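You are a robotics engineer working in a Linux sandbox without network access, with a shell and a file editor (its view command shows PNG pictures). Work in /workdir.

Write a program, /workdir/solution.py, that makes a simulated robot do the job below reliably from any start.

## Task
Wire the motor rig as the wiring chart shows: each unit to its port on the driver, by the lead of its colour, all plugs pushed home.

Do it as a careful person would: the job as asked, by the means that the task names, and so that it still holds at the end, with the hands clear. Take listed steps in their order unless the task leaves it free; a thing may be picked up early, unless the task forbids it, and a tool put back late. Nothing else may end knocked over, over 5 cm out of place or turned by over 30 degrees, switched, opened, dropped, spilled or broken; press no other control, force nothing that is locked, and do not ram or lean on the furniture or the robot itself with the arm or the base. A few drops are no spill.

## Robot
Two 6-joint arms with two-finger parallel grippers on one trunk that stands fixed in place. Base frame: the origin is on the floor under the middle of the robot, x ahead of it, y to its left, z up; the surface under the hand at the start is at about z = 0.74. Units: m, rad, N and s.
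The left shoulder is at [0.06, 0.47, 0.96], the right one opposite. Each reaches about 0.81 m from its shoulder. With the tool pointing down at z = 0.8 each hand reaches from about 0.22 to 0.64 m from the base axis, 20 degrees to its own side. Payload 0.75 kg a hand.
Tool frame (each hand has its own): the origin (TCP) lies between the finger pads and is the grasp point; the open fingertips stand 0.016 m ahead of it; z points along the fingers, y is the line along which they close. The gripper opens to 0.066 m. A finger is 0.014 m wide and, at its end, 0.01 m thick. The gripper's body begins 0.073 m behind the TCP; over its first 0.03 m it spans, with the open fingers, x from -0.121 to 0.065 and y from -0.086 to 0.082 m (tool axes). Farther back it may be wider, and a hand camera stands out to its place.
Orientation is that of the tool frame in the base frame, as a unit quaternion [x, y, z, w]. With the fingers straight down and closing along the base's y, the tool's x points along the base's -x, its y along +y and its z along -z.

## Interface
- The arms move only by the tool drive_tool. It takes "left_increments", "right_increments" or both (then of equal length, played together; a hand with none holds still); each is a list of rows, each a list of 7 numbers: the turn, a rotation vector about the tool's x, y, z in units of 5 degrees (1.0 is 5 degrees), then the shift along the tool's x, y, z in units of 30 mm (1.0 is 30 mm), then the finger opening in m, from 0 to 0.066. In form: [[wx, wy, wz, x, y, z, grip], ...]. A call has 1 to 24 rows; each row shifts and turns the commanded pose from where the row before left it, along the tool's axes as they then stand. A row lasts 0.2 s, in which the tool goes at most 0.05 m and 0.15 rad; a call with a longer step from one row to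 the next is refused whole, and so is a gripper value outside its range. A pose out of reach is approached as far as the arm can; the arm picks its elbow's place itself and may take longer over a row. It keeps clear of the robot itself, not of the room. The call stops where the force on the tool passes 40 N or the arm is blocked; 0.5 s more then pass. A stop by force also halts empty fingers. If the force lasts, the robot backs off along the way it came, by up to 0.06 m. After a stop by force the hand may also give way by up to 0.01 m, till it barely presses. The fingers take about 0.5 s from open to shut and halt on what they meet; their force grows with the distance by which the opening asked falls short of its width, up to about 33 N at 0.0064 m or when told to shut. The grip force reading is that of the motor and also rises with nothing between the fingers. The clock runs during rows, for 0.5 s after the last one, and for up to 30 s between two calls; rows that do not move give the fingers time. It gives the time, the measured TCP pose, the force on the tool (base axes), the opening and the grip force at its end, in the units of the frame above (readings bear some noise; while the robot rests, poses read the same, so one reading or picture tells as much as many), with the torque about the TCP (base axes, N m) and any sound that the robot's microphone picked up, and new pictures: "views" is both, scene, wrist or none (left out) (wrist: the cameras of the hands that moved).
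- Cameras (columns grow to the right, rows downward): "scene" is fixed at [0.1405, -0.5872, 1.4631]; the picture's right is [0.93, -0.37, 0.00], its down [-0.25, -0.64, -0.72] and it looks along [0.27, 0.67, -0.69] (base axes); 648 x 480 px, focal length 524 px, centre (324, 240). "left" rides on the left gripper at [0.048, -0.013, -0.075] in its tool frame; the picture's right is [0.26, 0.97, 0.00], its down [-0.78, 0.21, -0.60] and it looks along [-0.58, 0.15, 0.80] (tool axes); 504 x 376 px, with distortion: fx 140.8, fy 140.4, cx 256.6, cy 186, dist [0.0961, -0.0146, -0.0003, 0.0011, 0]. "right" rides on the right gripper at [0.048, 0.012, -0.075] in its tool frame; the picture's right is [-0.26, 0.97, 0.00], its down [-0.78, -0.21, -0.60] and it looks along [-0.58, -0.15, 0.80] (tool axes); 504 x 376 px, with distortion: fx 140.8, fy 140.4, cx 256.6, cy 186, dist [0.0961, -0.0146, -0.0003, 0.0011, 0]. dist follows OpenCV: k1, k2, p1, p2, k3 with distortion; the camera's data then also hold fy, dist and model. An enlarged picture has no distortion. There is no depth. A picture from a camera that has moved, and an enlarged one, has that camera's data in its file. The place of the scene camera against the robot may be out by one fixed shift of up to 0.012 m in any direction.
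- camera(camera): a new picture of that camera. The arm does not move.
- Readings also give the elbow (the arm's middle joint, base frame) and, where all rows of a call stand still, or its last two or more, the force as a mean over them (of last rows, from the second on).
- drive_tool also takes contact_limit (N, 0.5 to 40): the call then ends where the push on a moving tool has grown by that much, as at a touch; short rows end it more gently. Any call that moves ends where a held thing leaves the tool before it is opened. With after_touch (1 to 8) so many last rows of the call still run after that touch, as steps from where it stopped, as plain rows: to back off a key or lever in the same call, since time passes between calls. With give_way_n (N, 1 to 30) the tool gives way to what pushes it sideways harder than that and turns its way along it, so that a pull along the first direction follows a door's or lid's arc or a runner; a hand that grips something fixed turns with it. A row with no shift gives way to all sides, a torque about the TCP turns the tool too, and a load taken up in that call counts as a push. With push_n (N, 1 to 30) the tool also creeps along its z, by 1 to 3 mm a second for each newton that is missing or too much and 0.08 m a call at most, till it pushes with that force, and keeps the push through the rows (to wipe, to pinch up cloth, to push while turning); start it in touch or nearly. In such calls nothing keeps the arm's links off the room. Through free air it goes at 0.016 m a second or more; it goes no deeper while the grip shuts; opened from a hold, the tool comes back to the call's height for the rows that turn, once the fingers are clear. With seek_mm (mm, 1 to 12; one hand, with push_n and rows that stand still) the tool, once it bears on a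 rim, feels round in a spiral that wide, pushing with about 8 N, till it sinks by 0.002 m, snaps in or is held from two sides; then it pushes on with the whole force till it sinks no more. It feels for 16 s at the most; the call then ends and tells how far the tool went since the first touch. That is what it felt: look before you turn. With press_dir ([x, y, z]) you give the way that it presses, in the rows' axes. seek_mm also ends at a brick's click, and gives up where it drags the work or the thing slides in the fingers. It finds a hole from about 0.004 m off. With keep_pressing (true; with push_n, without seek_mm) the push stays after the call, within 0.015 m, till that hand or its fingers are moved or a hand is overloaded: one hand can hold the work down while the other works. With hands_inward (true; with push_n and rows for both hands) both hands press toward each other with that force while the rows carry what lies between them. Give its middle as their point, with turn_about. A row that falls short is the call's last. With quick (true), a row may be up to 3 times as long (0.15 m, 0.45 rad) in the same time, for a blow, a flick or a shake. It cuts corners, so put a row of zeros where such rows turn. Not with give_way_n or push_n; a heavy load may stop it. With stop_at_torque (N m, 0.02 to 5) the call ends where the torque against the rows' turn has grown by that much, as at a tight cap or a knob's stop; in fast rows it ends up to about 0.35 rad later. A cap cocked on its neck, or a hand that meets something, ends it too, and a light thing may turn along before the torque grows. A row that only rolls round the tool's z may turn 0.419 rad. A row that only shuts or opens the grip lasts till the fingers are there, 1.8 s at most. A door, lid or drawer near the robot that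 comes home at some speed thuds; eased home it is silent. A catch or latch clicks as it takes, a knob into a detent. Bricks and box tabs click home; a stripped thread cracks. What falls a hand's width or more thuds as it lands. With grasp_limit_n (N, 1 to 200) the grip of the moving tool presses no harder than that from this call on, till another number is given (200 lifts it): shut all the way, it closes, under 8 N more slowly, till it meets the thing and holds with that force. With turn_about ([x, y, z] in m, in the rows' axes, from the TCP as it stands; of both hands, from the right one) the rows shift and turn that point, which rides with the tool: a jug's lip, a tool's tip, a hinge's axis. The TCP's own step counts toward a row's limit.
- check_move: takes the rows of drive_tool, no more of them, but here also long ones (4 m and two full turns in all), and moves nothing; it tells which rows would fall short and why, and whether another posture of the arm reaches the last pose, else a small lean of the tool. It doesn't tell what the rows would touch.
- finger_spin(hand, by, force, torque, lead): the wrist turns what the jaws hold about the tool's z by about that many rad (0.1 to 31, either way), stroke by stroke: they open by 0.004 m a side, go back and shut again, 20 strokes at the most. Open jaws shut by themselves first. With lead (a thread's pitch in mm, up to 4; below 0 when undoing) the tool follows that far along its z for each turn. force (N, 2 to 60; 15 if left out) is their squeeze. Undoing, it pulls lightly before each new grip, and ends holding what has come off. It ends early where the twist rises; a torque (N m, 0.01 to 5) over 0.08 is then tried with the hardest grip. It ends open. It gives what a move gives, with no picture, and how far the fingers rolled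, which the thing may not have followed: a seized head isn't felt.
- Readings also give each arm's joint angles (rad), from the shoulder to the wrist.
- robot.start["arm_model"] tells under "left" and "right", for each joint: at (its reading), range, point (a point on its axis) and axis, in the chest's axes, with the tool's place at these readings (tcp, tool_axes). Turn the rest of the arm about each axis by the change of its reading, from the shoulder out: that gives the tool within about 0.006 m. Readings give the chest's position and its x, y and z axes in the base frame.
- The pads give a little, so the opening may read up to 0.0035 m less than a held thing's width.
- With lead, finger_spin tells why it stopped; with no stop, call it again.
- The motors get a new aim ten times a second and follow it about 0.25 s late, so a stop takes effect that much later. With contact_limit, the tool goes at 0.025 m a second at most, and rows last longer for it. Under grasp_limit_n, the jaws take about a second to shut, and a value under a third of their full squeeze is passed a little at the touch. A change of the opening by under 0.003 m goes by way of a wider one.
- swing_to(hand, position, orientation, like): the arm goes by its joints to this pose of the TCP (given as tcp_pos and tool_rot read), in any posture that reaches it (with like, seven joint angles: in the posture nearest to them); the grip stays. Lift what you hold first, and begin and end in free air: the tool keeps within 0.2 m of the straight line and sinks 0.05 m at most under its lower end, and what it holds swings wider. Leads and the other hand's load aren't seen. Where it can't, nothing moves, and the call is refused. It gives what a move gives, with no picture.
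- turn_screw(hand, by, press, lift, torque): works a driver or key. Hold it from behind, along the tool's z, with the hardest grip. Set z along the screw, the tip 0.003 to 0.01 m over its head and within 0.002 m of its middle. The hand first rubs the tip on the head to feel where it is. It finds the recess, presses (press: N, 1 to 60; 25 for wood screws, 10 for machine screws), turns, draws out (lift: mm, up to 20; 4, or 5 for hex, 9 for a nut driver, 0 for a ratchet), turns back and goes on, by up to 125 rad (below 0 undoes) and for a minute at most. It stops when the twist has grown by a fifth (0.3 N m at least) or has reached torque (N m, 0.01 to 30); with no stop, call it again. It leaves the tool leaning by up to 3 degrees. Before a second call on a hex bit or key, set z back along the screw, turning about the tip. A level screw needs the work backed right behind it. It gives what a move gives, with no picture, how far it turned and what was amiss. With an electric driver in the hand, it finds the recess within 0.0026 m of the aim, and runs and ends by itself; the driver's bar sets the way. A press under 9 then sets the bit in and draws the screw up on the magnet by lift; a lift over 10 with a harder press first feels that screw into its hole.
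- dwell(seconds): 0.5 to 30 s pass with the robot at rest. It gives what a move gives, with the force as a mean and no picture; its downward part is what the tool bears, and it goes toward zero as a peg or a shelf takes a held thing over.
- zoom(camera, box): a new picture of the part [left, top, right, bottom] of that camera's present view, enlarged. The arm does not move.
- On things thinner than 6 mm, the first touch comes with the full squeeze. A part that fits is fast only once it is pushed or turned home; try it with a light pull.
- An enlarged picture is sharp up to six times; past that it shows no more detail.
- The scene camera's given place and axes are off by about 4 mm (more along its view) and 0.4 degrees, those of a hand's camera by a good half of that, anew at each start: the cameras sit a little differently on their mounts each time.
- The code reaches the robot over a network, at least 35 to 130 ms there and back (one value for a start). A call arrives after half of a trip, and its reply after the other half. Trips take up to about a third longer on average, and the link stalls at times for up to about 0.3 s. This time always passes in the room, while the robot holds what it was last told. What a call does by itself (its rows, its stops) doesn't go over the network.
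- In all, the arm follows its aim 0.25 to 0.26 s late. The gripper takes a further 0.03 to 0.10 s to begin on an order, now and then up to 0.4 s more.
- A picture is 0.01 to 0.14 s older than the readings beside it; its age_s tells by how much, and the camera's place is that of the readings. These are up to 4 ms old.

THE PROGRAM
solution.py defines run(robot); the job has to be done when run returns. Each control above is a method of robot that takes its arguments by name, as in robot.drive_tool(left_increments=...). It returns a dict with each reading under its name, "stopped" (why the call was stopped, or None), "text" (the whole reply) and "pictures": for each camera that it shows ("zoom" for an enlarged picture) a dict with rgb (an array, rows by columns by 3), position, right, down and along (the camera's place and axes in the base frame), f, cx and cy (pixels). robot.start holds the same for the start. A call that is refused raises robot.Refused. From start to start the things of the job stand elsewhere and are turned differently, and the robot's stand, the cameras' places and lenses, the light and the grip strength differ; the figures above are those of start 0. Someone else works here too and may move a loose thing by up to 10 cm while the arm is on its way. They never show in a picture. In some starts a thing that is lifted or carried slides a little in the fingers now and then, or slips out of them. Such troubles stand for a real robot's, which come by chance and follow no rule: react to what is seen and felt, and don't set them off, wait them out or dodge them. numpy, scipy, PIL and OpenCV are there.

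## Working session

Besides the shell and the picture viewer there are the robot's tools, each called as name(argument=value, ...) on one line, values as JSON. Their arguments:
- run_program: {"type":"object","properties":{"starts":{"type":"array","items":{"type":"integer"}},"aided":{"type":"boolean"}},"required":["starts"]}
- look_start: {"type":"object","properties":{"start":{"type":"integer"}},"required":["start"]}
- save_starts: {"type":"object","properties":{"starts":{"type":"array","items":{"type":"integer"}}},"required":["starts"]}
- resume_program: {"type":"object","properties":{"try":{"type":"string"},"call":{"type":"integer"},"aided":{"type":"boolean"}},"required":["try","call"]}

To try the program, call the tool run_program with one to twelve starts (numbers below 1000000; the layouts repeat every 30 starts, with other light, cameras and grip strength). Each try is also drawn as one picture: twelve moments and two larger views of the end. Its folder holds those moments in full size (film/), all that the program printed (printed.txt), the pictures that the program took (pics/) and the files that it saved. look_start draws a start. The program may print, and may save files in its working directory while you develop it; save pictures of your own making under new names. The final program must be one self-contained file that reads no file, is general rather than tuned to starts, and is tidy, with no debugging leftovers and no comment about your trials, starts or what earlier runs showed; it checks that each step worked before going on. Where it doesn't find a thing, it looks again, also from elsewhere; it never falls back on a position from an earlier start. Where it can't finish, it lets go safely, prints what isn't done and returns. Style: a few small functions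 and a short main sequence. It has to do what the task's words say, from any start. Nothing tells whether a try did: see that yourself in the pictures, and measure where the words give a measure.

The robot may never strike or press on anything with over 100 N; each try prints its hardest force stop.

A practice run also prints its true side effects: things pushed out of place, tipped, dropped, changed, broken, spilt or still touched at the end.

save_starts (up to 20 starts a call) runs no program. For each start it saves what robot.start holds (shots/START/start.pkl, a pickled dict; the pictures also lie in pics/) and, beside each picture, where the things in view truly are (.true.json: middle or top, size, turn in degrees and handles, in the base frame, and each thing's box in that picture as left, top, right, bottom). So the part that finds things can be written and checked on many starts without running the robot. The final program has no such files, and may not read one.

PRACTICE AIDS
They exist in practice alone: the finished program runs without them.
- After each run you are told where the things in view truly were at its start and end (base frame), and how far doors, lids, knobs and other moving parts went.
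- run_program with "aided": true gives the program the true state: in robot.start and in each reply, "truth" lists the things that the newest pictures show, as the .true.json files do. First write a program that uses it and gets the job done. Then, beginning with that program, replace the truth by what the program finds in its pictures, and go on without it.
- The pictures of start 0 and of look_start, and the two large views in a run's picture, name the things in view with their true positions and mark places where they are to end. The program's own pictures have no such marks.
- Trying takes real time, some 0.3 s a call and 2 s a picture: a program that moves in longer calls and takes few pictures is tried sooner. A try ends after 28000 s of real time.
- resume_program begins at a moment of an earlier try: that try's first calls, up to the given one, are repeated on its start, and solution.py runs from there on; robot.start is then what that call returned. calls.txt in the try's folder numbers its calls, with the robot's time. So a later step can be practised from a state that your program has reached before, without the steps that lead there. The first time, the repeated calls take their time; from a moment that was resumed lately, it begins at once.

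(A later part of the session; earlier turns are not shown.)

run_program(starts=[0,1,2,3,4,5])

```text
start 0: the program ran to its end; ended at 767 s after 584 calls; force stops 1, the hardest at 40 N; side effects: none; picture: runs/016_start0/film.png
truly, at the start (base frame, m): red lead middle [0.305, 0.22, 0.744]; red plug middle [0.416, 0.227, 0.746], turned -97.0 degrees; red plug middle [0.41, 0.183, 0.746], turned -98.0 degrees; yellow lead middle [0.313, 0.02, 0.743]; yellow plug middle [0.423, 0.003, 0.746], turned -110.0 degrees; yellow plug middle [0.408, -0.038, 0.746], turned -110.0 degrees; blue lead middle [0.359, 0.267, 0.743]; blue plug middle [0.446, 0.337, 0.746], turned -63.0 degrees; blue plug middle [0.466, 0.298, 0.746], turned -63.0 degrees; orange lead middle [0.281, -0.262, 0.743]; orange plug middle [0.381, -0.212, 0.746], turned -75.0 degrees; orange plug middle [0.392, -0.255, 0.746], turned -75.0 degrees; white lead middle [0.339, 0.133, 0.743]; white plug middle [0.449, 0.123, 0.746], turned -106.0 degrees; white plug middle [0.437, 0.081, 0.746], turned -106.0 degrees; green lead middle [0.232, -0.102, 0.742]
truly, at the end (base frame, m): red lead middle [0.419, 0.225, 0.759]; red plug middle [0.505, 0.33, 0.784], turned -90.0 degrees; red plug middle [0.505, 0.121, 0.785], turned -93.0 degrees; yellow lead middle [0.416, 0.144, 0.764]; yellow plug middle [0.506, 0.26, 0.785], turned -90.0 degrees; yellow plug middle [0.506, 0.04, 0.785], turned -90.0 degrees; blue lead middle [0.408, 0.155, 0.769]; blue plug middle [0.506, 0.08, 0.785], turned -90.0 degrees; blue plug middle [0.506, 0.19, 0.785], turned -90.0 degrees; orange lead middle [0.424, -0.074, 0.767]; orange plug middle [0.506, -0.04, 0.785], turned -90.0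 degrees; orange plug middle [0.506, -0.15, 0.785], turned -90.0 degrees; white lead middle [0.409, 0.053, 0.756]; white plug middle [0.506, 0.0, 0.785], turned -89.0 degrees; white plug middle [0.493, 0.04, 0.746], turned -77.0 degrees; green lead middle [0.415, -0.184, 0.764]
not wired: ['GRIP']
real 1361 setbacks 1

start 1: the program ran to its end; ended at 567 s after 462 calls; force stops 0; side effects: none; picture: runs/016_start1/film.png
truly, at the start (base frame, m): red lead middle [0.345, 0.14, 0.743]; red plug middle [0.453, 0.158, 0.746], turned -89.0 degrees; red plug middle [0.455, 0.114, 0.746], turned -97.0 degrees; yellow lead middle [0.334, -0.075, 0.743]; yellow plug middle [0.443, -0.096, 0.746], turned -112.0 degrees; yellow plug middle [0.426, -0.137, 0.746], turned -112.0 degrees; blue lead middle [0.327, 0.236, 0.744]; blue plug middle [0.433, 0.267, 0.746], turned 110.0 degrees; blue plug middle [0.429, 0.215, 0.746], turned 76.0 degrees; orange lead middle [0.325, -0.34, 0.743]; orange plug middle [0.429, -0.302, 0.746], turned -81.0 degrees; orange plug middle [0.436, -0.345, 0.746], turned -81.0 degrees; white lead middle [0.286, 0.027, 0.743]; white plug middle [0.395, 0.006, 0.746], turned -113.0 degrees; white plug middle [0.378, -0.035, 0.746], turned -113.0 degrees; green lead middle [0.36, -0.249, 0.743]
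truly, at the end (base frame, m): red lead middle [0.413, 0.177, 0.765]; red plug middle [0.506, 0.28, 0.785], turned -90.0 degrees; red plug middle [0.506, 0.07, 0.784], turned -89.0 degrees; yellow lead middle [0.422, 0.05, 0.767]; yellow plug middle [0.496, 0.06, 0.746], turned 77.0 degrees; yellow plug middle [0.506, -0.01, 0.785], turned -90.0 degrees; blue lead middle [0.399, 0.071, 0.769]; blue plug middle [0.505, 0.14, 0.786], turned 92.0 degrees; blue plug middle [0.426, 0.047, 0.757], turned 21.0 degrees; orange lead middle [0.325, -0.34, 0.743]; orange plug middle [0.429, -0.302, 0.746], turned -81.0 degrees; orange plug middle [0.436, -0.345, 0.746], turned -81.0 degrees; white lead middle [0.416, -0.16, 0.765]; white plug middle [0.506, -0.05, 0.785], turned -90.0 degrees; white plug middle [0.506, -0.27, 0.785], turned -90.0 degrees; green lead middle [0.415, -0.235, 0.764]
not wired: ['2', 'WRIST', '5']
real 997 setbacks 17

start 2: the program ran to its end; ended at 728 s after 555 calls; force stops 0; side effects: none; picture: runs/016_start2/film.png
truly, at the start (base frame, m): red lead middle [0.353, 0.165, 0.744]; red plug middle [0.466, 0.171, 0.746], turned 95.0 degrees; red plug middle [0.452, 0.145, 0.746], turned 72.0 degrees; yellow lead middle [0.347, -0.078, 0.743]; yellow plug middle [0.437, -0.014, 0.746], turned -66.0 degrees; yellow plug middle [0.455, -0.054, 0.746], turned -66.0 degrees; blue lead middle [0.328, 0.304, 0.743]; blue plug middle [0.421, 0.365, 0.746], turned -68.0 degrees; blue plug middle [0.437, 0.325, 0.746], turned -68.0 degrees; orange lead middle [0.363, -0.278, 0.743]; orange plug middle [0.472, -0.258, 0.746], turned -91.0 degrees; orange plug middle [0.472, -0.302, 0.746], turned -91.0 degrees; white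 lead middle [0.321, 0.145, 0.744]; white plug middle [0.419, 0.098, 0.746], turned -128.0 degrees; white plug middle [0.394, 0.061, 0.746], turned -128.0 degrees; green lead middle [0.323, -0.193, 0.743]
truly, at the end (base frame, m): red lead middle [0.461, 0.171, 0.784]; red plug middle [0.505, 0.328, 0.785], turned 96.0 degrees; red plug middle [0.505, 0.117, 0.785], turned 98.0 degrees; yellow lead middle [0.417, 0.143, 0.764]; yellow plug middle [0.506, 0.26, 0.785], turned -89.0 degrees; yellow plug middle [0.506, 0.04, 0.785], turned -90.0 degrees; blue lead middle [0.412, 0.106, 0.779]; blue plug middle [0.506, 0.19, 0.785], turned -90.0 degrees; blue plug middle [0.506, 0.08, 0.785], turned -89.0 degrees; orange lead middle [0.409, -0.185, 0.752]; orange plug middle [0.5, -0.23, 0.746], turned -129.0 degrees; orange plug middle [0.506, -0.15, 0.785], turned -90.0 degrees; white lead middle [0.464, -0.061, 0.784]; white plug middle [0.506, 0.001, 0.785], turned -92.0 degrees; white plug middle [0.505, -0.219, 0.786], turned -95.0 degrees; green lead middle [0.414, -0.185, 0.765]
not wired: ['5']
real 1408 setbacks 5

start 3: the program ran to its end; ended at 728 s after 541 calls; force stops 0; side effects: none; picture: runs/016_start3/film.png
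truly, at the start (base frame, m): red lead middle [0.183, 0.113, 0.742]; red plug middle [0.294, 0.121, 0.746], turned -97.0 degrees; red plug middle [0.288, 0.078, 0.746], turned -97.0 degrees; yellow lead middle [0.254, -0.045, 0.743]; yellow plug middle [0.351, 0.009, 0.746], turned -73.0 degrees; yellow plug middle [0.365, -0.033, 0.746], turned -72.0 degrees; blue lead middle [0.226, 0.225, 0.743]; blue plug middle [0.337, 0.236, 0.746], turned -96.0 degrees; blue plug middle [0.332, 0.193, 0.746], turned -96.0 degrees; orange lead middle [0.195, -0.281, 0.743]; orange plug middle [0.281, -0.21, 0.746], turned -62.0 degrees; orange plug middle [0.301, -0.249, 0.746], turned -62.0 degrees; white lead middle [0.31, 0.044, 0.743]; white plug middle [0.405, 0.1, 0.746], turned -71.0 degrees; white plug middle [0.42, 0.058, 0.746], turned -71.0 degrees; green lead middle [0.209, -0.067, 0.744]
truly, at the end (base frame, m): red lead middle [0.325, 0.058, 0.757]; red plug middle [0.308, 0.118, 0.746], turned -68.0 degrees; red plug middle [0.456, 0.12, 0.785], turned -90.0 degrees; yellow lead middle [0.364, 0.15, 0.77]; yellow plug middle [0.456, 0.26, 0.785], turned -90.0 degrees; yellow plug middle [0.456, 0.04, 0.785], turned -90.0 degrees; blue lead middle [0.352, 0.143, 0.765]; blue plug middle [0.456, 0.19, 0.785], turned -90.0 degrees; blue plug middle [0.456, 0.08, 0.785], turned -90.0 degrees; orange lead middle [0.425, -0.074, 0.768]; orange plug middle [0.456, -0.04, 0.785], turned -90.0 degrees; orange plug middle [0.456, -0.15, 0.785], turned -90.0 degrees; white lead middle [0.394, -0.112, 0.776]; white plug middle [0.454, -0.001, 0.785], turned -88.0 degrees; white plug middle [0.456, -0.22, 0.785], turned -91.0 degrees; green lead middle [0.364, -0.185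, 0.764]
not wired: ['BATTERY']
real 1288 setbacks 1

start 4: the program ran to its end; ended at 774 s after 576 calls; force stops 0; side effects: none; picture: runs/016_start4/film.png
truly, at the start (base frame, m): red lead middle [0.322, 0.069, 0.743]; red plug middle [0.434, 0.071, 0.746], turned -100.0 degrees; red plug middle [0.426, 0.028, 0.746], turned -100.0 degrees; yellow lead middle [0.28, -0.124, 0.744]; yellow plug middle [0.388, -0.153, 0.746], turned -119.0 degrees; yellow plug middle [0.366, -0.192, 0.746], turned -114.0 degrees; blue lead middle [0.338, 0.217, 0.743]; blue plug middle [0.445, 0.19, 0.746], turned -115.0 degrees; blue plug middle [0.426, 0.15, 0.746], turned -115.0 degrees; orange lead middle [0.265, -0.353, 0.743]; orange plug middle [0.367, -0.397, 0.746], turned -125.0 degrees; orange plug middle [0.342, -0.433, 0.746], turned -125.0 degrees; white lead middle [0.285, -0.091, 0.743]; white plug middle [0.38, -0.039, 0.746], turned -76.0 degrees; white plug middle [0.399, -0.088, 0.746], turned -80.0 degrees; green lead middle [0.343, -0.244, 0.743]
truly, at the end (base frame, m): red lead middle [0.419, 0.076, 0.757]; red plug middle [0.505, 0.18, 0.784], turned -90.0 degrees; red plug middle [0.506, -0.03, 0.786], turned -90.0 degrees; yellow lead middle [0.433, -0.169, 0.78]; yellow plug middle [0.506, -0.11, 0.785], turned -90.0 degrees; yellow plug middle [0.498, -0.242, 0.746], turned -111.0 degrees; blue lead middle [0.411, -0.016, 0.768]; blue plug middle [0.506, -0.07, 0.785], turned -90.0 degrees; blue plug middle [0.506, 0.04, 0.785], turned -90.0 degrees; orange lead middle [0.441, -0.204, 0.784]; orange plug middle [0.504, -0.19, 0.784], turned -94.0 degrees; orange plug middle [0.506, -0.3, 0.785], turned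 -90.0 degrees; white lead middle [0.449, -0.22, 0.781]; white plug middle [0.506, -0.15, 0.785], turned -90.0 degrees; white plug middle [0.505, -0.369, 0.785], turned -94.0 degrees; green lead middle [0.415, -0.342, 0.76]
not wired: ['BASE']
real 1447 setbacks 1

start 5: the program ran to its end; ended at 820 s after 614 calls; force stops 1, the hardest at 40 N; side effects: none; picture: runs/016_start5/film.png
truly, at the start (base frame, m): red lead middle [0.287, 0.18, 0.743]; red plug middle [0.396, 0.193, 0.746], turned -96.0 degrees; red plug middle [0.394, 0.148, 0.746], turned -89.0 degrees; yellow lead middle [0.313, -0.026, 0.743]; yellow plug middle [0.423, -0.036, 0.746], turned -106.0 degrees; yellow plug middle [0.411, -0.078, 0.746], turned -106.0 degrees; blue lead middle [0.205, 0.183, 0.744]; blue plug middle [0.311, 0.241, 0.746], turned -62.0 degrees; blue plug middle [0.306, 0.18, 0.746], turned -73.0 degrees; orange lead middle [0.221, -0.277, 0.743]; orange plug middle [0.329, -0.254, 0.746], turned -89.0 degrees; orange plug middle [0.33, -0.298, 0.746], turned -89.0 degrees; white lead middle [0.29, 0.062, 0.743]; white plug middle [0.396, 0.094, 0.746], turned -85.0 degrees; white plug middle [0.4, 0.051, 0.746], turned -85.0 degrees; green lead middle [0.254, -0.127, 0.743]
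truly, at the end (base frame, m): red lead middle [0.371, 0.223, 0.765]; red plug middle [0.455, 0.33, 0.784], turned -89.0 degrees; red plug middle [0.456, 0.12, 0.785], turned -90.0 degrees; yellow lead middle [0.376, 0.143, 0.767]; yellow plug middle [0.456, 0.04, 0.785], turned -85.0 degrees; yellow plug middle [0.456, 0.26, 0.785], turned -89.0 degrees; blue lead middle [0.359, 0.144, 0.768]; blue plug middle [0.456, 0.19, 0.785], turned 90.0 degrees; blue plug middle [0.456, 0.08, 0.785], turned 90.0 degrees; orange lead middle [0.367, -0.102, 0.766]; orange plug middle [0.456, -0.04, 0.785], turned -90.0 degrees; orange plug middle [0.456, -0.15, 0.785], turned -90.0 degrees; white lead middle [0.354, -0.047, 0.77]; white plug middle [0.455, -0.001, 0.785], turned -88.0 degrees; white plug middle [0.425, -0.14, 0.75], turned -137.0 degrees; green lead middle [0.366, -0.176, 0.765]
not wired: ['GRIP']
real 1611 setbacks 9
```

```bash
cd /workdir; python3 sm.py 016 all
```

```text
##### 016_start0 ['== end call 584 real 1361 cpu 108'] [ 0.5147  0.0114  0.7419 -0.0085]
29 -0.3 r orange (-129,-275,15) t25 w0 c0 ->WRIST L-1.1,-0.2 SWRIST:-13.2
64 -4.9 r orange (-112,-233,-100) t31 w0 c0 ->5 L0.2,-0.1 S5:-13.5
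98 -0.6 l red (-105,206,-7) t25 w0 c0 ->BATTERY L-0.1,0.3 SBATTERY:-13.2
132 -5.2 l red (-106,163,-44) t19 w0 c0 ->1 L-1.3,0.8 L-0.8,0.3 S1:-13.2
171 -0.5 r green (-182,-154,-6) t25 w0 c0 ->LAMP !stopped in row 1 (right hand): the force on the tool passed it !the right arm was stopped lay [-100.0, -160.0, 7.0] yaw 0.0
189 0.6 l yellow (-98,-17,-20) t25 w0 c0 ->BASE L-1.0,1.2 L-1.3,1.1 SBASE:-13.3
229 -4.9 l yellow (-112,-36,-77) t31 w0 c0.01 ->3 L1.5,-0.7 L0.0,-0.6 S3:-13.6
268 1 r green (-102,-162,20) t25 w-0 c0.01 ->LAMP L0.6,-0.9 SLAMP:-13.2
302 -3.5 r green (-162,-100,79) t25 w-0 c0 ->6 L-0.5,0.4 S6:-13.6
336 2.6 l white (-71,103,-18) t31 w0 c0.11 ->4 L0.5,0.2 !S4:-13.3/0.68/0.94
371 2.4 l blue (-55,278,29) t25 w-0 c0.03 ->ELBOW L1.0,-1.0 L-0.0,-0.8 SELBOW:-13.5
410 -4.3 l blue (-73,317,29) t25 w-0 c0.1 ->2 L0.3,-0.8 S2:-13.6
##### 016_start1 ['== end call 462 real 996 cpu 76'] [ 0.5159 -0.0299  0.74    0.0017]
29 -1.3 r yellow (-94,-106,-23) t25 w0 c0.01 ->3 L0.4,-0.1 S3:-13.3
63 -4.7 l yellow (-73,-58,-33) t31 w-0 c0 ->BASE L-0.6,-0.4 SBASE:-13.3
98 -1.3 l blue (-87,298,21) t25 w0 c0.06 ->ELBOW L-0.7,-0.7 SELBOW:-13.6
132 -3.9 l blue (-74,227,76) t25 w-0 c0.08 ->2 !the blue plug is not seen in the fingers lay [-100.0, 60.0, 7.0] yaw -0.1
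153 -1 r green (-50,-203,18) t25 w-0 c0 ->LAMP L0.1,0.3 SLAMP:-13.5
187 -5.2 r green (-66,-161,33) t19 w-0 c0 ->6 L0.3,-0.7 S6:-13.4
222 -1 l red (-67,187,0) t25 w0 c0 ->BATTERY L-0.5,-0.1 SBATTERY:-13.3
257 0.1 r white (-140,-1,-24) t25 w-0 c0 ->GRIP L-0.6,0.7 SGRIP:-13.1
291 -5.1 r white (-119,23,78) t25 w-0 c0.01 ->4 L-0.1,-0.8 !S4:-13.0/0.59/1
323 -1.2 l red (-64,145,-41) t31 w19.9 c0.22 ->1 L-1.6,0.8 L1.4,0.4 S1:-13.9
364 1.1 r orange (-92,-270,11) t19 w-0 c0.07 ->WRIST !the orange plug is not where it was
371 3.1 r orange (-92,-272,9) t19 w0 c0.02 ->5 !the orange plug is not where it was
377 5.1 r orange (-92,-272,9) t19 w0 c0.02 ->5 !the orange plug is not where it was
383 7 r orange (-92,-272,9) t19 w0 c0.02 ->5 !the orange plug is not where it was
389 9 r orange (-92,-272,9) t19 w-0 c0.02 ->5 !the orange plug is not where it was
395 11.1 r orange (-92,-272,9) t19 w-0 c0.02 ->5 !the orange plug is not where it was
401 13.1 r orange (-92,-272,9) t19 w0 c0.02 ->5 !the orange plug is not where it was
407 15.1 r orange (-92,-272,9) t19 w0 c0.02 ->5 !the orange plug is not where it was
413 17.1 r orange (-92,-272,9) t19 w0 c0.02 ->5 !the orange plug is not where it was
419 19.1 r orange (-92,-272,9) t19 w0 c0.02 ->5 !the orange plug is not where it was
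425 21.1 r orange (-92,-272,9) t19 w0 c0.03 ->5 !the orange plug is not where it was
431 23.1 r orange (-92,-272,9) t19 w0 c0.02 ->5 !the orange plug is not where it was
437 25 r orange (-92,-272,9) t19 w0 c0.02 ->5 !the orange plug is not where it was
443 27 r orange (-92,-272,9) t19 w0 c0.02 ->5 !the orange plug is not where it was
449 29.1 r orange (-92,-272,9) t19 w0 c0.03 ->5 !the orange plug is not where it was
455 31.1 r orange (-92,-272,9) t19 w-0 c0.02 ->5 !the orange plug is not where it was
##### 016_start2 ['== end call 555 real 1408 cpu 104'] [ 0.5253  0.0173  0.7409 -0.0038]
29 -0.8 l yellow (-84,-34,24) t25 w-20 c0 ->BASE L-1.0,1.0 L-0.2,-0.1 SBASE:-13.2
70 -4.8 l yellow (-74,-35,-69) t31 w-0 c0.01 ->3 L0.5,0.2 S3:-13.1
103 -2 r orange (-50,-321,-1) t25 w0 c0.05 ->WRIST !the orange plug is not where it was
110 -0.6 r orange (-50,-321,-1) t25 w0 c0 ->WRIST L-0.7,0.1 SWRIST:-13.3
144 -2.9 r orange (-48,-269,-19) t31 w-0 c0 ->5 !the orange plug is not where it was
150 -0.9 r orange (-47,-269,-19) t31 w-0 c0 ->5 !the orange plug is not where it was
156 -0.5 l red (-68,125,-18) t25 w0 c0.06 ->1 L0.2,-0.5 S1:-13.3
191 -6 l red (-30,167,26) t25 w0 c0 ->BATTERY L1.5,-0.8 L0.3,-0.4 SBATTERY:-14.2
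231 -0.4 r green (-89,-236,-3) t25 w-0 c0.13 ->LAMP L0.5,-0.6 SLAMP:-13.3
265 -5.5 r green (-80,-190,27) t25 w-0 c0 ->6 L0.7,0.9 S6:-13.4
298 2.1 l blue (-82,304,21) t25 w-0 c0.01 ->2 L-0.4,-0.6 S2:-13.3
332 -5.6 l blue (-96,336,74) t25 w0 c0.03 ->ELBOW L0.2,-0.7 SELBOW:-13.8
364 2.6 r orange (-22,-249,-40) t31 w19.9 c0.02 ->5 !the orange plug is not where it was
371 4.5 r orange (-22,-249,-40) t31 w20 c0.01 ->5 !the orange plug is not where it was
377 5.2 l white (-84,70,-76) t31 w0 c0.12 ->4 L-0.8,-0.7 S4:-13.2
413 -2.5 l white (-126,26,-61) t25 w0 c0 ->None lay [-160.0, 20.0, 7.0] yaw 0.0
430 -4 r white (-161,22,-28) t25 w19.8 c0 ->GRIP L-0.2,0.4 !SGRIP:-12.3/0.69/0.94
##### 016_start3 ['== end call 541 real 1288 cpu 99'] [0.4746 0.0252 0.742  0.0103] [0.
29 -2.3 r white (-51,38,18) t31 w0 c0 ->GRIP L0.5,-0.2 SGRIP:-13.3
61 -4.4 r white (-74,47,74) t31 w-0 c0.04 ->4 L0.3,0.0 S4:-13.4
93 -1.2 l blue (-133,219,-5) t25 w-0 c0.08 ->ELBOW L0.1,-0.9 SELBOW:-13.4
126 -5.4 l blue (-83,122,-14) t25 w-0 c0.01 ->2 L0.7,-0.1 S2:-13.4
159 -0.3 l yellow (-118,-13,17) t25 w-0 c0 ->BASE L-0.3,0.7 SBASE:-13.2
191 -5.5 l yellow (-102,-32,-76) t25 w-0 c0 ->3 L0.3,0.2 S3:-13.3
223 0.5 l red (-181,58,-8) t25 w0 c0 ->1 L0.5,0.9 S1:-13.3
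256 -4.8 l red (-175,100,-8) t25 w0 c0.1 ->BATTERY !the red plug is not where it was
262 0.5 r green (-173,-151,-22) t25 w0 c0.04 ->LAMP L0.7,-0.1 SLAMP:-14.2
297 -5.1 r green (-151,-109,59) t19 w-0 c0.01 ->6 L0.5,1.1 S6:-13.3
331 2 r orange (-169,-269,30) t19 w-19.9 c0.03 ->WRIST L0.1,0.5 SWRIST:-13.6
364 -2.8 r orange (-171,-206,-132) t25 w-20 c0.12 ->5 L-0.5,0.5 S5:-13.3
##### 016_start4 ['== end call 576 real 1447 cpu 104'] [ 0.5198 -0.1234  0.7406  0.0054]
29 -2.3 r green (-67,-117,9) t19 w-0 c0 ->LAMP L-0.9,-0.1 SLAMP:-13.5
64 -5.5 r green (-74,-78,58) t25 w-0 c0 ->6 L1.1,0.8 L0.6,0.4 S6:-13.3
104 -1.8 r white (-120,41,9) t25 w0 c0 ->GRIP L-0.0,-0.1 SGRIP:-13.2
137 -5.4 r white (-155,-6,77) t25 w-0 c0.01 ->4 L-0.0,-0.3 S4:-13.3
170 -0.4 l red (-86,200,-12) t25 w0 c0.06 ->BATTERY L0.8,-0.6 SBATTERY:-13.1
204 -3.1 l red (-92,156,-47) t31 w-0 c0 ->1 L-0.3,0.2 S1:-13.0
237 0.3 r orange (-178,-302,-34) t19 w0 c0 ->WRIST L0.1,0.3 SWRIST:-13.6
273 -4.7 r orange (-145,-266,-71) t25 w0 c0.07 ->5 L-0.4,0.6 S5:-13.3
307 3.8 l blue (-94,280,-27) t25 w0 c0.16 ->ELBOW L0.3,-1.0 SELBOW:-13.5
341 -2.2 l blue (-71,317,36) t25 w0 c0.03 ->None lay [-160.0, 120.0, 7.0] yaw 0.0
358 -5.5 r blue (-153,154,30) t25 w0 c0 ->2 L-0.4,-0.2 S2:-13.4
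391 11 r yellow (-70,-55,94) t31 w-19.7 c0.28 ->3 !the yellow plug is not seen in the fingers lay [-100.0, -40.0, 7.0] yaw 0.0
411 4.3 r yellow (-86,-38,30) t25 w0 c0.15 ->3 L-0.3,-0.1 S3:-13.5
##### 016_start5 ['== end call 614 real 1611 cpu 96'] [0.4733 0.0255 0.7412 0.0103] [0.
29 -1.9 r white (-71,30,5) t25 w0 c0 ->GRIP L0.1,-1.1 SGRIP:-13.3
61 -4.2 r white (-80,41,76) t31 w-0 c0.06 ->4 L0.1,0.5 !S4:-12.9/0.63/0.96
94 -1.7 l red (-75,172,-7) t25 w0 c0.01 ->BATTERY L0.1,0.1 SBATTERY:-13.2
127 -5.5 l red (-76,126,-28) t25 w0 c0 ->1 L-1.1,-0.4 S1:-13.2
160 -0.4 l yellow (-60,-97,-16) t31 w0 c0 ->BASE L-0.1,-0.0 SBASE:-13.3
195 -0.8 l blue (-99,306,56) t25 w-0 c0 ->ELBOW L0.6,-0.5 SELBOW:-13.6
228 -4.2 l yellow (-63,-21,-68) t25 w20 c0 ->3 L-0.5,-0.4 S3:-13.7
262 -0.1 r green (-129,-214,-26) t25 w0 c0.01 ->LAMP L2.0,0.3 L-0.3,-0.8 SLAMP:-13.2
301 -3.5 r green (-98,-175,47) t19 w-0 c0.14 ->6 !the green plug does not go into socket 6 lay [-160.0, -180.0, 7.0] yaw 1.8
318 0.3 r orange (-141,-318,5) t19 w-0 c0.02 ->WRIST L1.0,0.1 SWRIST:-13.2
353 -2.5 r orange (-108,-257,-67) t25 w-0 c0.25 ->5 !stopped in row 1 (right hand): the force on the tool passed it !the right arm was stopped lay [-160.0, -280.0, 7.0] yaw 0.0
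370 -0.6 r orange (-103,-256,-64) t25 w0 c0.24 ->5 !the fingers do not hold the orange plug alone lay None
383 -0.5 r green (-158,-170,60) t19 w0 c0.23 ->6 L-0.2,0.3 S6:-13.3
416 -0.6 r orange (-99,-257,-78) t25 w0 c0.07 ->5 L0.6,0.4 S5:-13.3
460 2.5 l blue (-35,125,-33) t31 w20.1 c0.2 ->2 L-1.1,-0.6 S2:-13.4 SBATTERY:-13.4 SBASE:-12.9 SELBOW:-13.3 !S1:-16.0/0.99/0.92 S2:-13.0 S3:-13.1 !S1:-16.3/0.99/0.98 S1:-13.2 S4:-13.7 S5:-13.1 S6:-12.8 SWRIST:-13.3 !SGRIP:-17.5/0.54/0.16 SLAMP:-12.8 !SGRIP:-15.5/0.58/0.11
554 -0.1 r white (-42,-160,-68) t31 w19.6 c0.19 ->GRIP !the white plug is not where it was
570 1.6 r white (-42,-160,-68) t25 w19.7 c0.19 ->GRIP !the white plug is not where it was
586 3.5 r white (-42,-160,-68) t25 w19.7 c0.18 ->GRIP !the white plug is not where it was
592 8.6 r white (-60,-132,118) t0 w0 c0.15 ->None !the white plug is not where it was
599 10.8 r white (-61,-131,117) t0 w-0 c0.17 ->None !the white plug is not where it was
606 12.5 r white (-60,-132,118) t0 w0 c0.15 ->None !the white plug is not where it was
```

```bash
cd /workdir && wc -l main.py && sed -n 1,420p main.py
```

```text
1135 main.py
"""Wires the motor rig: each unit to its port on the driver, by the lead that the chart names.

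All places are in the rig's frame: the origin is on the bench under the middle of the rig's face,
X runs into the face, Y to the left and Z up. Each hand finds the rig with its own camera and goes
on correcting the model of its arm by the sockets and labels that it sees.
"""
from contextlib import suppress
from functools import lru_cache
from itertools import islice, product

import cv2
import numpy as np
from scipy.spatial.transform import Rotation
from devlog import log, mm, dg, desc, DEV  #D

X, Y, Z = np.eye(3)
DEG = np.pi / 180
inv, norm = np.linalg.inv, np.linalg.norm

# The rig's build. For each socket: its y, then its label's y, width and height.
FACE = {
    "BATTERY": (0.31, 0.3093, 0.0496, 0.0082), "BASE": (0.24, 0.2394, 0.0420, 0.0110),
    "ELBOW": (0.17, 0.1702, 0.0494, 0.0100), "1": (0.10, 0.1000, 0.0040, 0.0130),
    "2": (0.06, 0.0602, 0.0090, 0.0130), "3": (0.02, 0.0203, 0.0090, 0.0130),
    "4": (-0.02, -0.0204, 0.0096, 0.0130), "5": (-0.06, -0.0597, 0.0090, 0.0130),
    "6": (-0.10, -0.0998, 0.0090, 0.0130), "WRIST": (-0.17, -0.1703, 0.0496, 0.0106),
    "GRIP": (-0.24, -0.2402, 0.0420, 0.0116), "LAMP": (-0.31, -0.3107, 0.0420, 0.0102),
}
PLATE_Z, SOCKET_Z, LABEL_Z, TOP_Z = 0.012, 0.044, 0.0619, 0.072
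DRIVER_WORD = np.array([0.029, 0.041, TOP_Z])
SOCKETS = {name: np.array([0, place[0], SOCKET_Z]) for name, place in FACE.items()}
PX = 0.0004  # a pixel's size where the rig's face is drawn flat

# A plug's frame lies in the middle of its body, with x towards the pin. Profiles are (x, radius).
BODY = [(-0.014, 0.0054), (-0.0135, 0.00585), (0.0135, 0.00585), (0.014, 0.0054)]
RELIEF = [(-0.024, 0.0026), (-0.014, 0.0038)]
SHOULDER, PIN, PLUG_Z = 0.014, 0.010, 0.006
TIP = (SHOULDER + PIN) * X
SLACK = 0.27  # how far from one plug the other may be carried
# log(red / green) and log(blue / green), against the bench's wood
TINTS = {"red": (0.88, 0.13), "orange": (0.51, -0.58), "yellow": (0.04, -1.15),
         "green": (-0.9, -0.28), "blue": (-0.58, 0.87), "white": (-0.14, 0.25)}

JOINTS = [0, 1, 3, 4, 5, 6]  # the readings that are real joints
STIFFNESS = np.array([200, 300, 300, 60, 150, 20])  # N m / rad
# how far a joint's aim must be ahead to move it backward and forward, rad
FRICTION = np.array([[-3, -25, -8, -3, -3, -3], [3, 13, 7, 3, 3, 3]]) * 1e-3
AJAR, WIDE = 0.021, 0.066  # the fingers' opening beside a plug, and at the most


class Setback(Exception):
    """A step did not work; the main loop looks again and plans anew."""


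# ---------------------------------------------------------------- geometry

def pose(R=np.eye(3), p=(0, 0, 0)):
    T = np.eye(4)
    T[:3, :3], T[:3, 3] = R, p
    return T


def turn(v):
    return cv2.Rodrigues(np.asarray(v, float))[0]


def nudge(T, d):
    return pose(turn(d[3:]) @ T[:3, :3], T[:3, 3] + d[:3])


def shifted(T, d):
    return pose(T[:3, :3], T[:3, 3] + d)


def backed(T, distance):
    """The tool's pose drawn back along the fingers."""
    return shifted(T, -distance * T[:3, 2])


def offset(A, B):
    return np.r_[B[:3, 3] - A[:3, 3], Rotation.from_matrix(B[:3, :3] @ A[:3, :3].T).as_rotvec()]


def carry(T, P):
    return P @ T[:3, :3].T + T[:3, 3]


def unit(v):
    return v / norm(v, axis=-1, keepdims=True)


def heading(T):
    return np.arctan2(T[1, 0], T[0, 0])


def leaning(tilt, yaw=0.0):
    """The tool's orientation with the fingers tilted forward from straight down."""
    return turn(yaw * Z) @ turn((np.pi - tilt) * Y)


def grid(centre, right, down, nx, ny):
    return centre + np.arange(-nx, nx + 1)[:, None] * right + np.arange(-ny, ny + 1)[:, None, None] * down


def lattice(xs, ys, zs=(0,)):
    """All points with these coordinates, given in mm."""
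    return np.array(list(product(xs, ys, zs))) * 0.001


# ---------------------------------------------------------------- pictures

def camera_pose(pic):
    axes = np.c_[pic["right"], pic["down"], pic["along"]]
    return pose(Rotation.from_matrix(axes).as_matrix(), pic["position"])


class View:
    """An enlarged picture, the joint angles q at which it was taken and the camera's pose T."""

    def __init__(self, pic, q, T, wood):
        self.rgb, self.f, self.centre = pic["rgb"], pic["f"], np.array([pic["cx"], pic["cy"]]) - 0.5
        self.q, self.T, self.wood = q, T, wood

    def project(self, P):
        Q = (P - self.T[:3, 3]) @ self.T[:3, :3]
        return Q[..., :2] / np.maximum(Q[..., 2:], 1e-4) * self.f + self.centre

    def sample(self, P, image):
        uv = np.float32(np.clip(self.project(P), -9, 9999))
        return cv2.remap(image, uv, None, cv2.INTER_LINEAR)

    def sees(self, P, margin=4):
        uv = self.project(P)
        return np.all((uv > margin) & (uv < np.array(self.rgb.shape[1::-1]) - margin), axis=-1)


def blur(image, sigma):
    return cv2.GaussianBlur(np.float32(image), (0, 0), sigma)


@lru_cache(None)
def lettering(text, w, h, pad):
    """A word drawn w by h pixels large, in the middle of a margin."""
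    im = np.zeros((200, 160 * len(text)), np.uint8)
    cv2.putText(im, text, (20, 160), cv2.FONT_HERSHEY_SIMPLEX, 5, 255, 22)
    x, y, a, b = cv2.boundingRect(im)
    nx, ny = (2 * round(s / 2 + pad) + 1 for s in (w, h))
    sx, sy = 4 * w / a, 4 * h / b
    M = np.array([[sx, 0, 2 * nx - 0.5 - sx * (x + a / 2 - 0.5)], [0, sy, 2 * ny - 0.5 - sy * (y + b / 2 - 0.5)]])
    return np.float32(cv2.resize(cv2.warpAffine(im, M, (4 * nx, 4 * ny)), (nx, ny), interpolation=cv2.INTER_AREA))


def likeness(patch, mark, floor):
    """Normalised correlation that gives little for a patch flatter than floor."""
    mark, patch = np.float32(mark - mark.mean()), patch - patch.mean()
    mean, square = (cv2.matchTemplate(a, np.ones_like(mark), cv2.TM_CCORR) / mark.size for a in (patch, patch ** 2))
    spread = np.sqrt(np.maximum(square - mean ** 2, 0) + floor ** 2)
    return cv2.matchTemplate(patch, mark, cv2.TM_CCORR) / (mark.size * mark.std() * spread)


def summit(a, b, c):
    """Where the parabola through three neighbours peaks, from the middle one."""
    return np.clip(0.5 * (a - c) / np.minimum(a - 2 * b + c, -1e-9), -1, 1)


def peak(score):
    """The highest score and its column and row, from the map's middle."""
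    j, i = np.unravel_index(np.argmax(score), score.shape)
    di, dj = (summit(*line[k - 1:k + 2]) if 0 < k < len(line) - 1 else 0 for line, k in ((score[j], i), (score[:, i], j)))
    return score[j, i], i + di - score.shape[1] // 2, j + dj - score.shape[0] // 2


# ---------------------------------------------------------------- seeing the rig

def face_marks():
    """What is to be seen on the rig's face: kind, place and looks."""
    r = np.hypot(*np.mgrid[-15:16, -15:16]) * PX
    ring = np.exp(-((r - 0.0037) / 0.0004) ** 2)
    edge = np.repeat(np.sign(np.arange(-6.0, 7))[:, None], 31, 1)
    for name, (y, label_y, w, h) in FACE.items():
        yield "socket", SOCKETS[name], ring if name.isdigit() else ring - 0.45 * (r < 0.0034)
        if name != "1":  # a bare stroke is no sure mark
            yield "label", np.array([0, label_y, LABEL_Z]), lettering(name, w / PX, h / PX, 5)
        for dy in (-0.011, 0.011):
            yield "edge", np.array([0, y + dy, PLATE_Z]), edge


def mark_scores(view, n):
    """For each mark in view, how well it fits within n pixels of where it is expected."""
    red, _, blue = cv2.split(np.float32(view.rgb) + 8)
    for kind, P, mark in face_marks():
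        h, w = np.array(mark.shape) // 2
        if not view.sees(grid(P, w * PX * Y, h * PX * Z, 1, 1)).all():
            continue
        grain = 0.001 / norm(view.project(P + 0.001 * np.array([Y, Z])) - view.project(P), axis=1).min()
        if grain > (0.0011 if kind == "socket" else 0.0025):
            continue
        area = grid(P, -PX * Y, -PX * Z, w + n, h + n)
        mark = blur(mark, np.hypot(0.8, 0.6 * grain / PX))
        score = likeness(blur(view.sample(area, red), 0.8), mark, 1.5 if kind == "socket" else 3)
        if kind == "edge":  # the plate's upper edge, not its lower one, leads from grey to brown
            score *= likeness(blur(view.sample(area, np.log(red / blue)), 0.8), mark, 0.03) > 0.5
        yield kind, P, grain, score


def match_marks(view, reach):
    """The marks that agree on one shift: (kind, place, ray in the camera's axes, weights for y and z)."""
    n = int(reach / PX)
    maps, found = list(mark_scores(view, n)), []
    votes = np.zeros((2 * n + 1, 2 * n + 1))
    for kind, _, _, score in maps:
        votes += np.maximum(cv2.dilate(score, np.ones((7, 7))) - 0.5, 0) * (0.3 if kind == "edge" else 1)
    _, i0, j0 = peak(blur(votes, 2))
    down, across = np.mgrid[-n:n + 1, -n:n + 1]
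    for kind, P, grain, score in maps:
        least, doubt = {"socket": (0.65, 0.25), "label": (0.75, 0.5), "edge": (0.85, 1.0)}[kind]
        score = score - 15 * np.maximum(np.hypot(down - j0, (across - i0) * (kind != "edge")) * PX - 0.002, 0)
        best, i, j = peak(score[:, n:n + 1] if kind == "edge" else score)
        if best > least and max(abs(i), abs(j)) < n - 0.5:
            ray = (P - i * PX * Y - j * PX * Z - view.T[:3, 3]) @ view.T[:3, :3]
            found.append((kind, P, ray, np.array([kind != "edge", 1]) / (doubt * (grain + PX))))
    return found


def find_driver(view):
    """Searches for the word on the driver's top. Gives its score and the rig's pose that it implies."""
    grey, word = np.float32(view.rgb[..., 1]), blur(lettering("DRIVER", 111, 21, 6), 1.5)
    eye, best = view.T[:3, 3], (0, np.eye(4))
    for yaw, scale in product(np.arange(-14, 15, 2) * DEG, np.arange(0.8, 1.25, 0.04)):
        R, middle = turn(yaw * Z), eye + scale * (DRIVER_WORD - eye)
        P = grid(middle, -0.001 * R[:, 1], -0.001 * R[:, 0], 250, 120)
        score, i, j = peak(likeness(blur(view.sample(P, grey), 1), word, 8))
        if score > best[0]:
            best = score, pose(R, middle - R @ (DRIVER_WORD + [0.001 * j, 0.001 * i, 0]))
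    return best


# ---------------------------------------------------------------- seeing plugs

def bench_colour(view):
    """The wood's red, green and blue in a view of the bench."""
    P = grid(np.array([-0.13, view.T[1, 3], 0]), 0.004 * X, 0.004 * Y, 30, 60)
    pixels = view.sample(P, blur(view.rgb, 1) + 6)[view.sees(P)]
    pixels = pixels[pixels[:, 1] > 0.5 * np.percentile(pixels[:, 1], 80)]
    return np.median(pixels / pixels[:, 1:2], 0) * np.median(pixels[:, 1])


def colour_map(view, colour):
    """How well each pixel bears a lead's colour, from 0 to 1."""
    light = (blur(view.rgb, 0.7) + 6) / view.wood
    a, b = model = np.array(TINTS[colour])
    miss = (np.log(light[..., ::2] / light[..., 1:2]) - model) @ [[a, -b], [b, a]] / (model @ model)
    if colour == "white":
        return np.float32(np.clip(2.5 - 2 * norm(miss / (0.6, 0.5), axis=-1), 0, 1) * np.clip(5 * light[..., 1] - 2.5, 0, 1))
    return np.float32(np.clip(2.5 - 2 * norm(miss / (0.5, 0.3), axis=-1), 0, 1))


def colour_channels(view, colour):
    """Images in which this colour outshines bench, fingers and rig. White takes two: it is brighter
    than the fingers and bluer than the bench."""
    light = blur((view.rgb + 6.0) / view.wood, np.clip(view.f / 500, 0.7, 1.3))
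    if colour == "white":
        return [np.log(light[..., 2]), 2.5 * np.log(light[..., 2] / light[..., 0])]
    mix = np.exp(np.insert(TINTS[colour], 1, 0))
    return [light @ np.float32(mix - mix.mean())]


def fall(images, inner, outer):
    """How much the images darken from the inner to the outer pixels."""
    def read(image, uv):
        return cv2.remap(image, np.float32(uv), None, cv2.INTER_LINEAR, borderMode=cv2.BORDER_REPLICATE)

    return norm([np.maximum(read(image, inner) - read(image, outer), 0) for image in images], axis=0)


def outline(view, T, profile, count):
    """Points of a turned shape that lie on its outline in the picture, their normals, and the outline."""
    a = np.arange(48) * np.pi / 24
    P = np.vstack([np.c_[np.full(48, x), r * np.cos(a), r * np.sin(a)] for x, r in profile])
    uv = np.float32(view.project(carry(T, P)))
    hull = cv2.convexHull(uv, returnPoints=False).ravel()
    loop = np.r_[hull, hull[0]]
    edges = np.diff(uv[loop], axis=0)
    ends = np.r_[0, np.cumsum(norm(edges, axis=1))]
    at = (np.arange(count) + 0.5) * ends[-1] / count
    k = np.searchsorted(ends, at) - 1
    part = ((at - ends[k]) / (ends[k + 1] - ends[k]))[:, None]
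    return P[loop[k]] * (1 - part) + P[loop[k + 1]] * part, unit(edges[k][:, ::-1] * [1, -1]), uv[hull]


def coloured_outline(view, T, grain):
    """The outline of a plug's coloured part: its body, less the black relief where that is in front."""
    P, N, body = outline(view, T, BODY, 70)
    if (view.T[:3, 3] - T[:3, 3]) @ T[:3, 0] > -SHOULDER:
        return P, N
    P2, N2, relief = outline(view, T, RELIEF, 36)

    def depth_in(hull, points):
        return np.array([cv2.pointPolygonTest(hull, uv, True) for uv in view.project(carry(T, points)).tolist()]) * grain

    keep, keep2 = depth_in(relief, P) < -0.0006, depth_in(body, P2) > 0.0008
    return np.r_[P[keep], P2[keep2]], np.r_[N[keep], -N2[keep2]]


def falling_edges(images, uv, normals, reach):
    """Where the images fall most steeply along each normal, and how plain that edge is."""
    pace = max(0.5, reach / 16)
    steps = np.arange(-int(reach / pace) - 3, int(reach / pace) + 4) * pace
    places = uv[:, None] + steps[:, None] * normals[:, None]
    slope = fall(images, places[:, :-2], places[:, 2:])
    k = np.argmax((slope * (1 - 0.6 * (steps[1:-1] / steps[-1]) ** 2))[:, 1:-1], axis=1) + 1
    a, b, c = (slope[np.arange(len(k)), k + d] for d in (-1, 0, 1))
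    shift = steps[k + 1] + pace * summit(a, b, c)
    return uv + shift[:, None] * normals, np.clip(b / (0.4 * np.percentile(b, 70) + 1e-9), 0, 1) ** 2


def search_plug(view, images, T, shifts, swings, grain):
    """Yields poses among these shifts and swings (along and about the plug's axes), plainest outline first."""
    P, N = coloured_outline(view, T, grain)
    turns = Rotation.from_rotvec(swings).as_matrix()
    P = carry(T, (P @ turns.swapaxes(1, 2) + shifts[:, None, None]).reshape(-1, len(P), 3))
    uv, width = view.project(P), max(0.0008 / grain, 1.2) * N
    edges = fall(images, uv - width, uv + width)
    score = (edges / (edges + 0.3 * np.percentile(edges, 95) + 1e-9)).mean(1)
    while True:
        k = score.argmax()
        yield T @ pose(turns[k % len(turns)], shifts[k // len(turns)])
        score[norm(uv[:, ::4] - uv[k, ::4], axis=2).max(1) * grain < 0.0015] = 0


def pull_plug(view, images, T, prior, hidden, grain):
    """Pulls a plug's outline onto the picture's edges. Gives the pose and the share of the outline that fits."""
    def moved(T, d):
        return T @ pose(turn([0, d[3], d[4]]), d[:3])

    def misses(T):
        return np.r_[((view.project(carry(T, P)) - uv) * N).sum(1) * grain / sigma, prior(T)]

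    sigma = 0.00015 + 0.5 * grain
    for reach in (0.0015, 0.001, 0.0006):
        P, N = coloured_outline(view, T, grain)
        uv, plain = falling_edges(images, view.project(carry(T, P)), N, reach / grain)
        weight = ~hidden(T, P) if hidden else np.ones(len(P))
        plain *= view.sees(carry(T, P), 2) * weight
        for k in (2, 4, 6):
            miss = misses(T)
            J = np.array([misses(moved(T, 1e-6 * e)) - miss for e in np.eye(5)]).T / 1e-6
            trust = np.ones(len(miss))
            trust[:len(P)] = plain / (1 + (miss[:len(P)] / max(1, reach / k / sigma)) ** 2)
            H = J.T @ (J * trust[:, None]) + np.diag([2e5, 2e5, 2e5, 30, 30])
            T = moved(T, -np.linalg.solve(H, J.T @ (trust * miss)))
    return T, np.sum((np.abs(misses(T)[:len(P)]) < 1.5) * (plain > 0.15)) / (weight.sum() + 1)


def fit_plug(view, T, colour, prior, shifts, swings, hidden=None):
    """The pose near T at which a plug fits the picture best, and the share of its outline that fits."""
    images, grain = colour_channels(view, colour), norm(T[:3, 3] - view.T[:3, 3]) / view.f
    best = T, 0.0
    for start in islice(search_plug(view, images, T, shifts, swings, grain), 4 if hidden else 1):
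        best = max(best, pull_plug(view, images, start, prior, hidden, grain), key=lambda fit: fit[1])
        if best[1] > 0.9:
            break
    return best


def lying(T):
    """How far a plug's pose is from lying on the bench, on its whole length or on one end."""
    return [(T[2, 3] - PLUG_Z - SHOULDER * abs(T[2, 0])) / 0.0003, T[2, 0] / 0.03]


def plug_scores(view, C, turns, coloured):
    """How much each place in C, at each turn, looks like a plug: a coloured body, a black relief, a cord."""
    def read(points, image):
        Q = C[:, None, None] + np.einsum("aij,pj->api", turns, points)
        return view.sample(Q.reshape(len(C), -1, 3), image).reshape(Q.shape[:3])

    bright = np.float32(view.rgb.max(2))
    body = np.minimum(*(read(lattice(xs, (-4, -1.5, 1.5, 4)), coloured).mean(2) for xs in ((-11, -7, -3), (3, 7, 11))))
    around = read(np.r_[lattice((-10, -3, 3, 10), (-10, 10)), lattice([21], (-3, 0, 3))], coloured).mean(2)
    shade = read(lattice((-20, -22), [0]), bright).mean(2) / (1 + read(lattice((-8, 0, 8), [0]), bright).mean(2))
    cord = read(lattice([-30], (-3, -1.5, 0, 1.5, 3)), coloured).max(2)
    return body * (0.5 + 0.3 * np.clip(2.6 - 4 * shade, 0, 1) + 0.2 * cord) - 0.5 * around


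def spot_plugs(view, colour, coloured):
    """The poses of the plugs of one colour that lie on the bench in this view."""
    P = grid(np.array([-0.176, view.T[1, 3], PLUG_Z]), 0.002 * Y, 0.002 * X, 150, 85)
    near = norm(P - view.T[:3, 3], axis=-1) < 3 * view.T[2, 3]
    C = P[near & (np.abs(P[..., 1]) < 0.47) & (cv2.blur(view.sample(P, coloured), (5, 5)) > 0.55)][:3000]
    if not len(C):
        return []
    turns = np.array([turn(a * Z) for a in np.arange(0, 360, 10) * DEG])
    score, found = plug_scores(view, C, turns, coloured), []
    for _ in range(5):
        k, a = np.unravel_index(score.argmax(), score.shape)
        if score[k, a] < 0.4:
            break
        T, share = fit_plug(view, pose(turns[a], C[k]), colour, lying, lattice(range(-5, 6), range(-3, 4)),
                            lattice([0], [0], range(-240, 241, 60)))
        log("    spot", colour, desc(T), round(share, 2), round(score[k, a], 2))  #D
        if share > 0.55 and share + score[k, a] > 1.25 and view.sees(carry(T, lattice((-26, 26), [0]))).all():
            found.append(T)
        apart = np.abs((C - C[k]) @ turns[a])
        score[(apart[:, 0] < 0.02) & (apart[:, 1] < 0.008)] = 0
    return found


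# ---------------------------------------------------------------- the arms

class Arm:
    """An arm's model, with the joint offsets, camera mount and place of the rig that its pictures show."""

    def __init__(self, start, name):
        self.name, self.side = name, 1 if name == "left" else -1
        model, chest = start["arm_model"][name], np.array(start["chest position"])
        self.at, self.limits, points, axes = (np.array(model[k])[JOINTS] for k in ("at", "range", "point", "axis"))
        self.points, self.axes = points + chest, unit(axes)
        self.zero = pose(Rotation.from_matrix(np.transpose(model["tool_axes"])).as_matrix(), model["tcp"] + chest)
        self.lens = start["pictures"][name]
        self.take(start)
```

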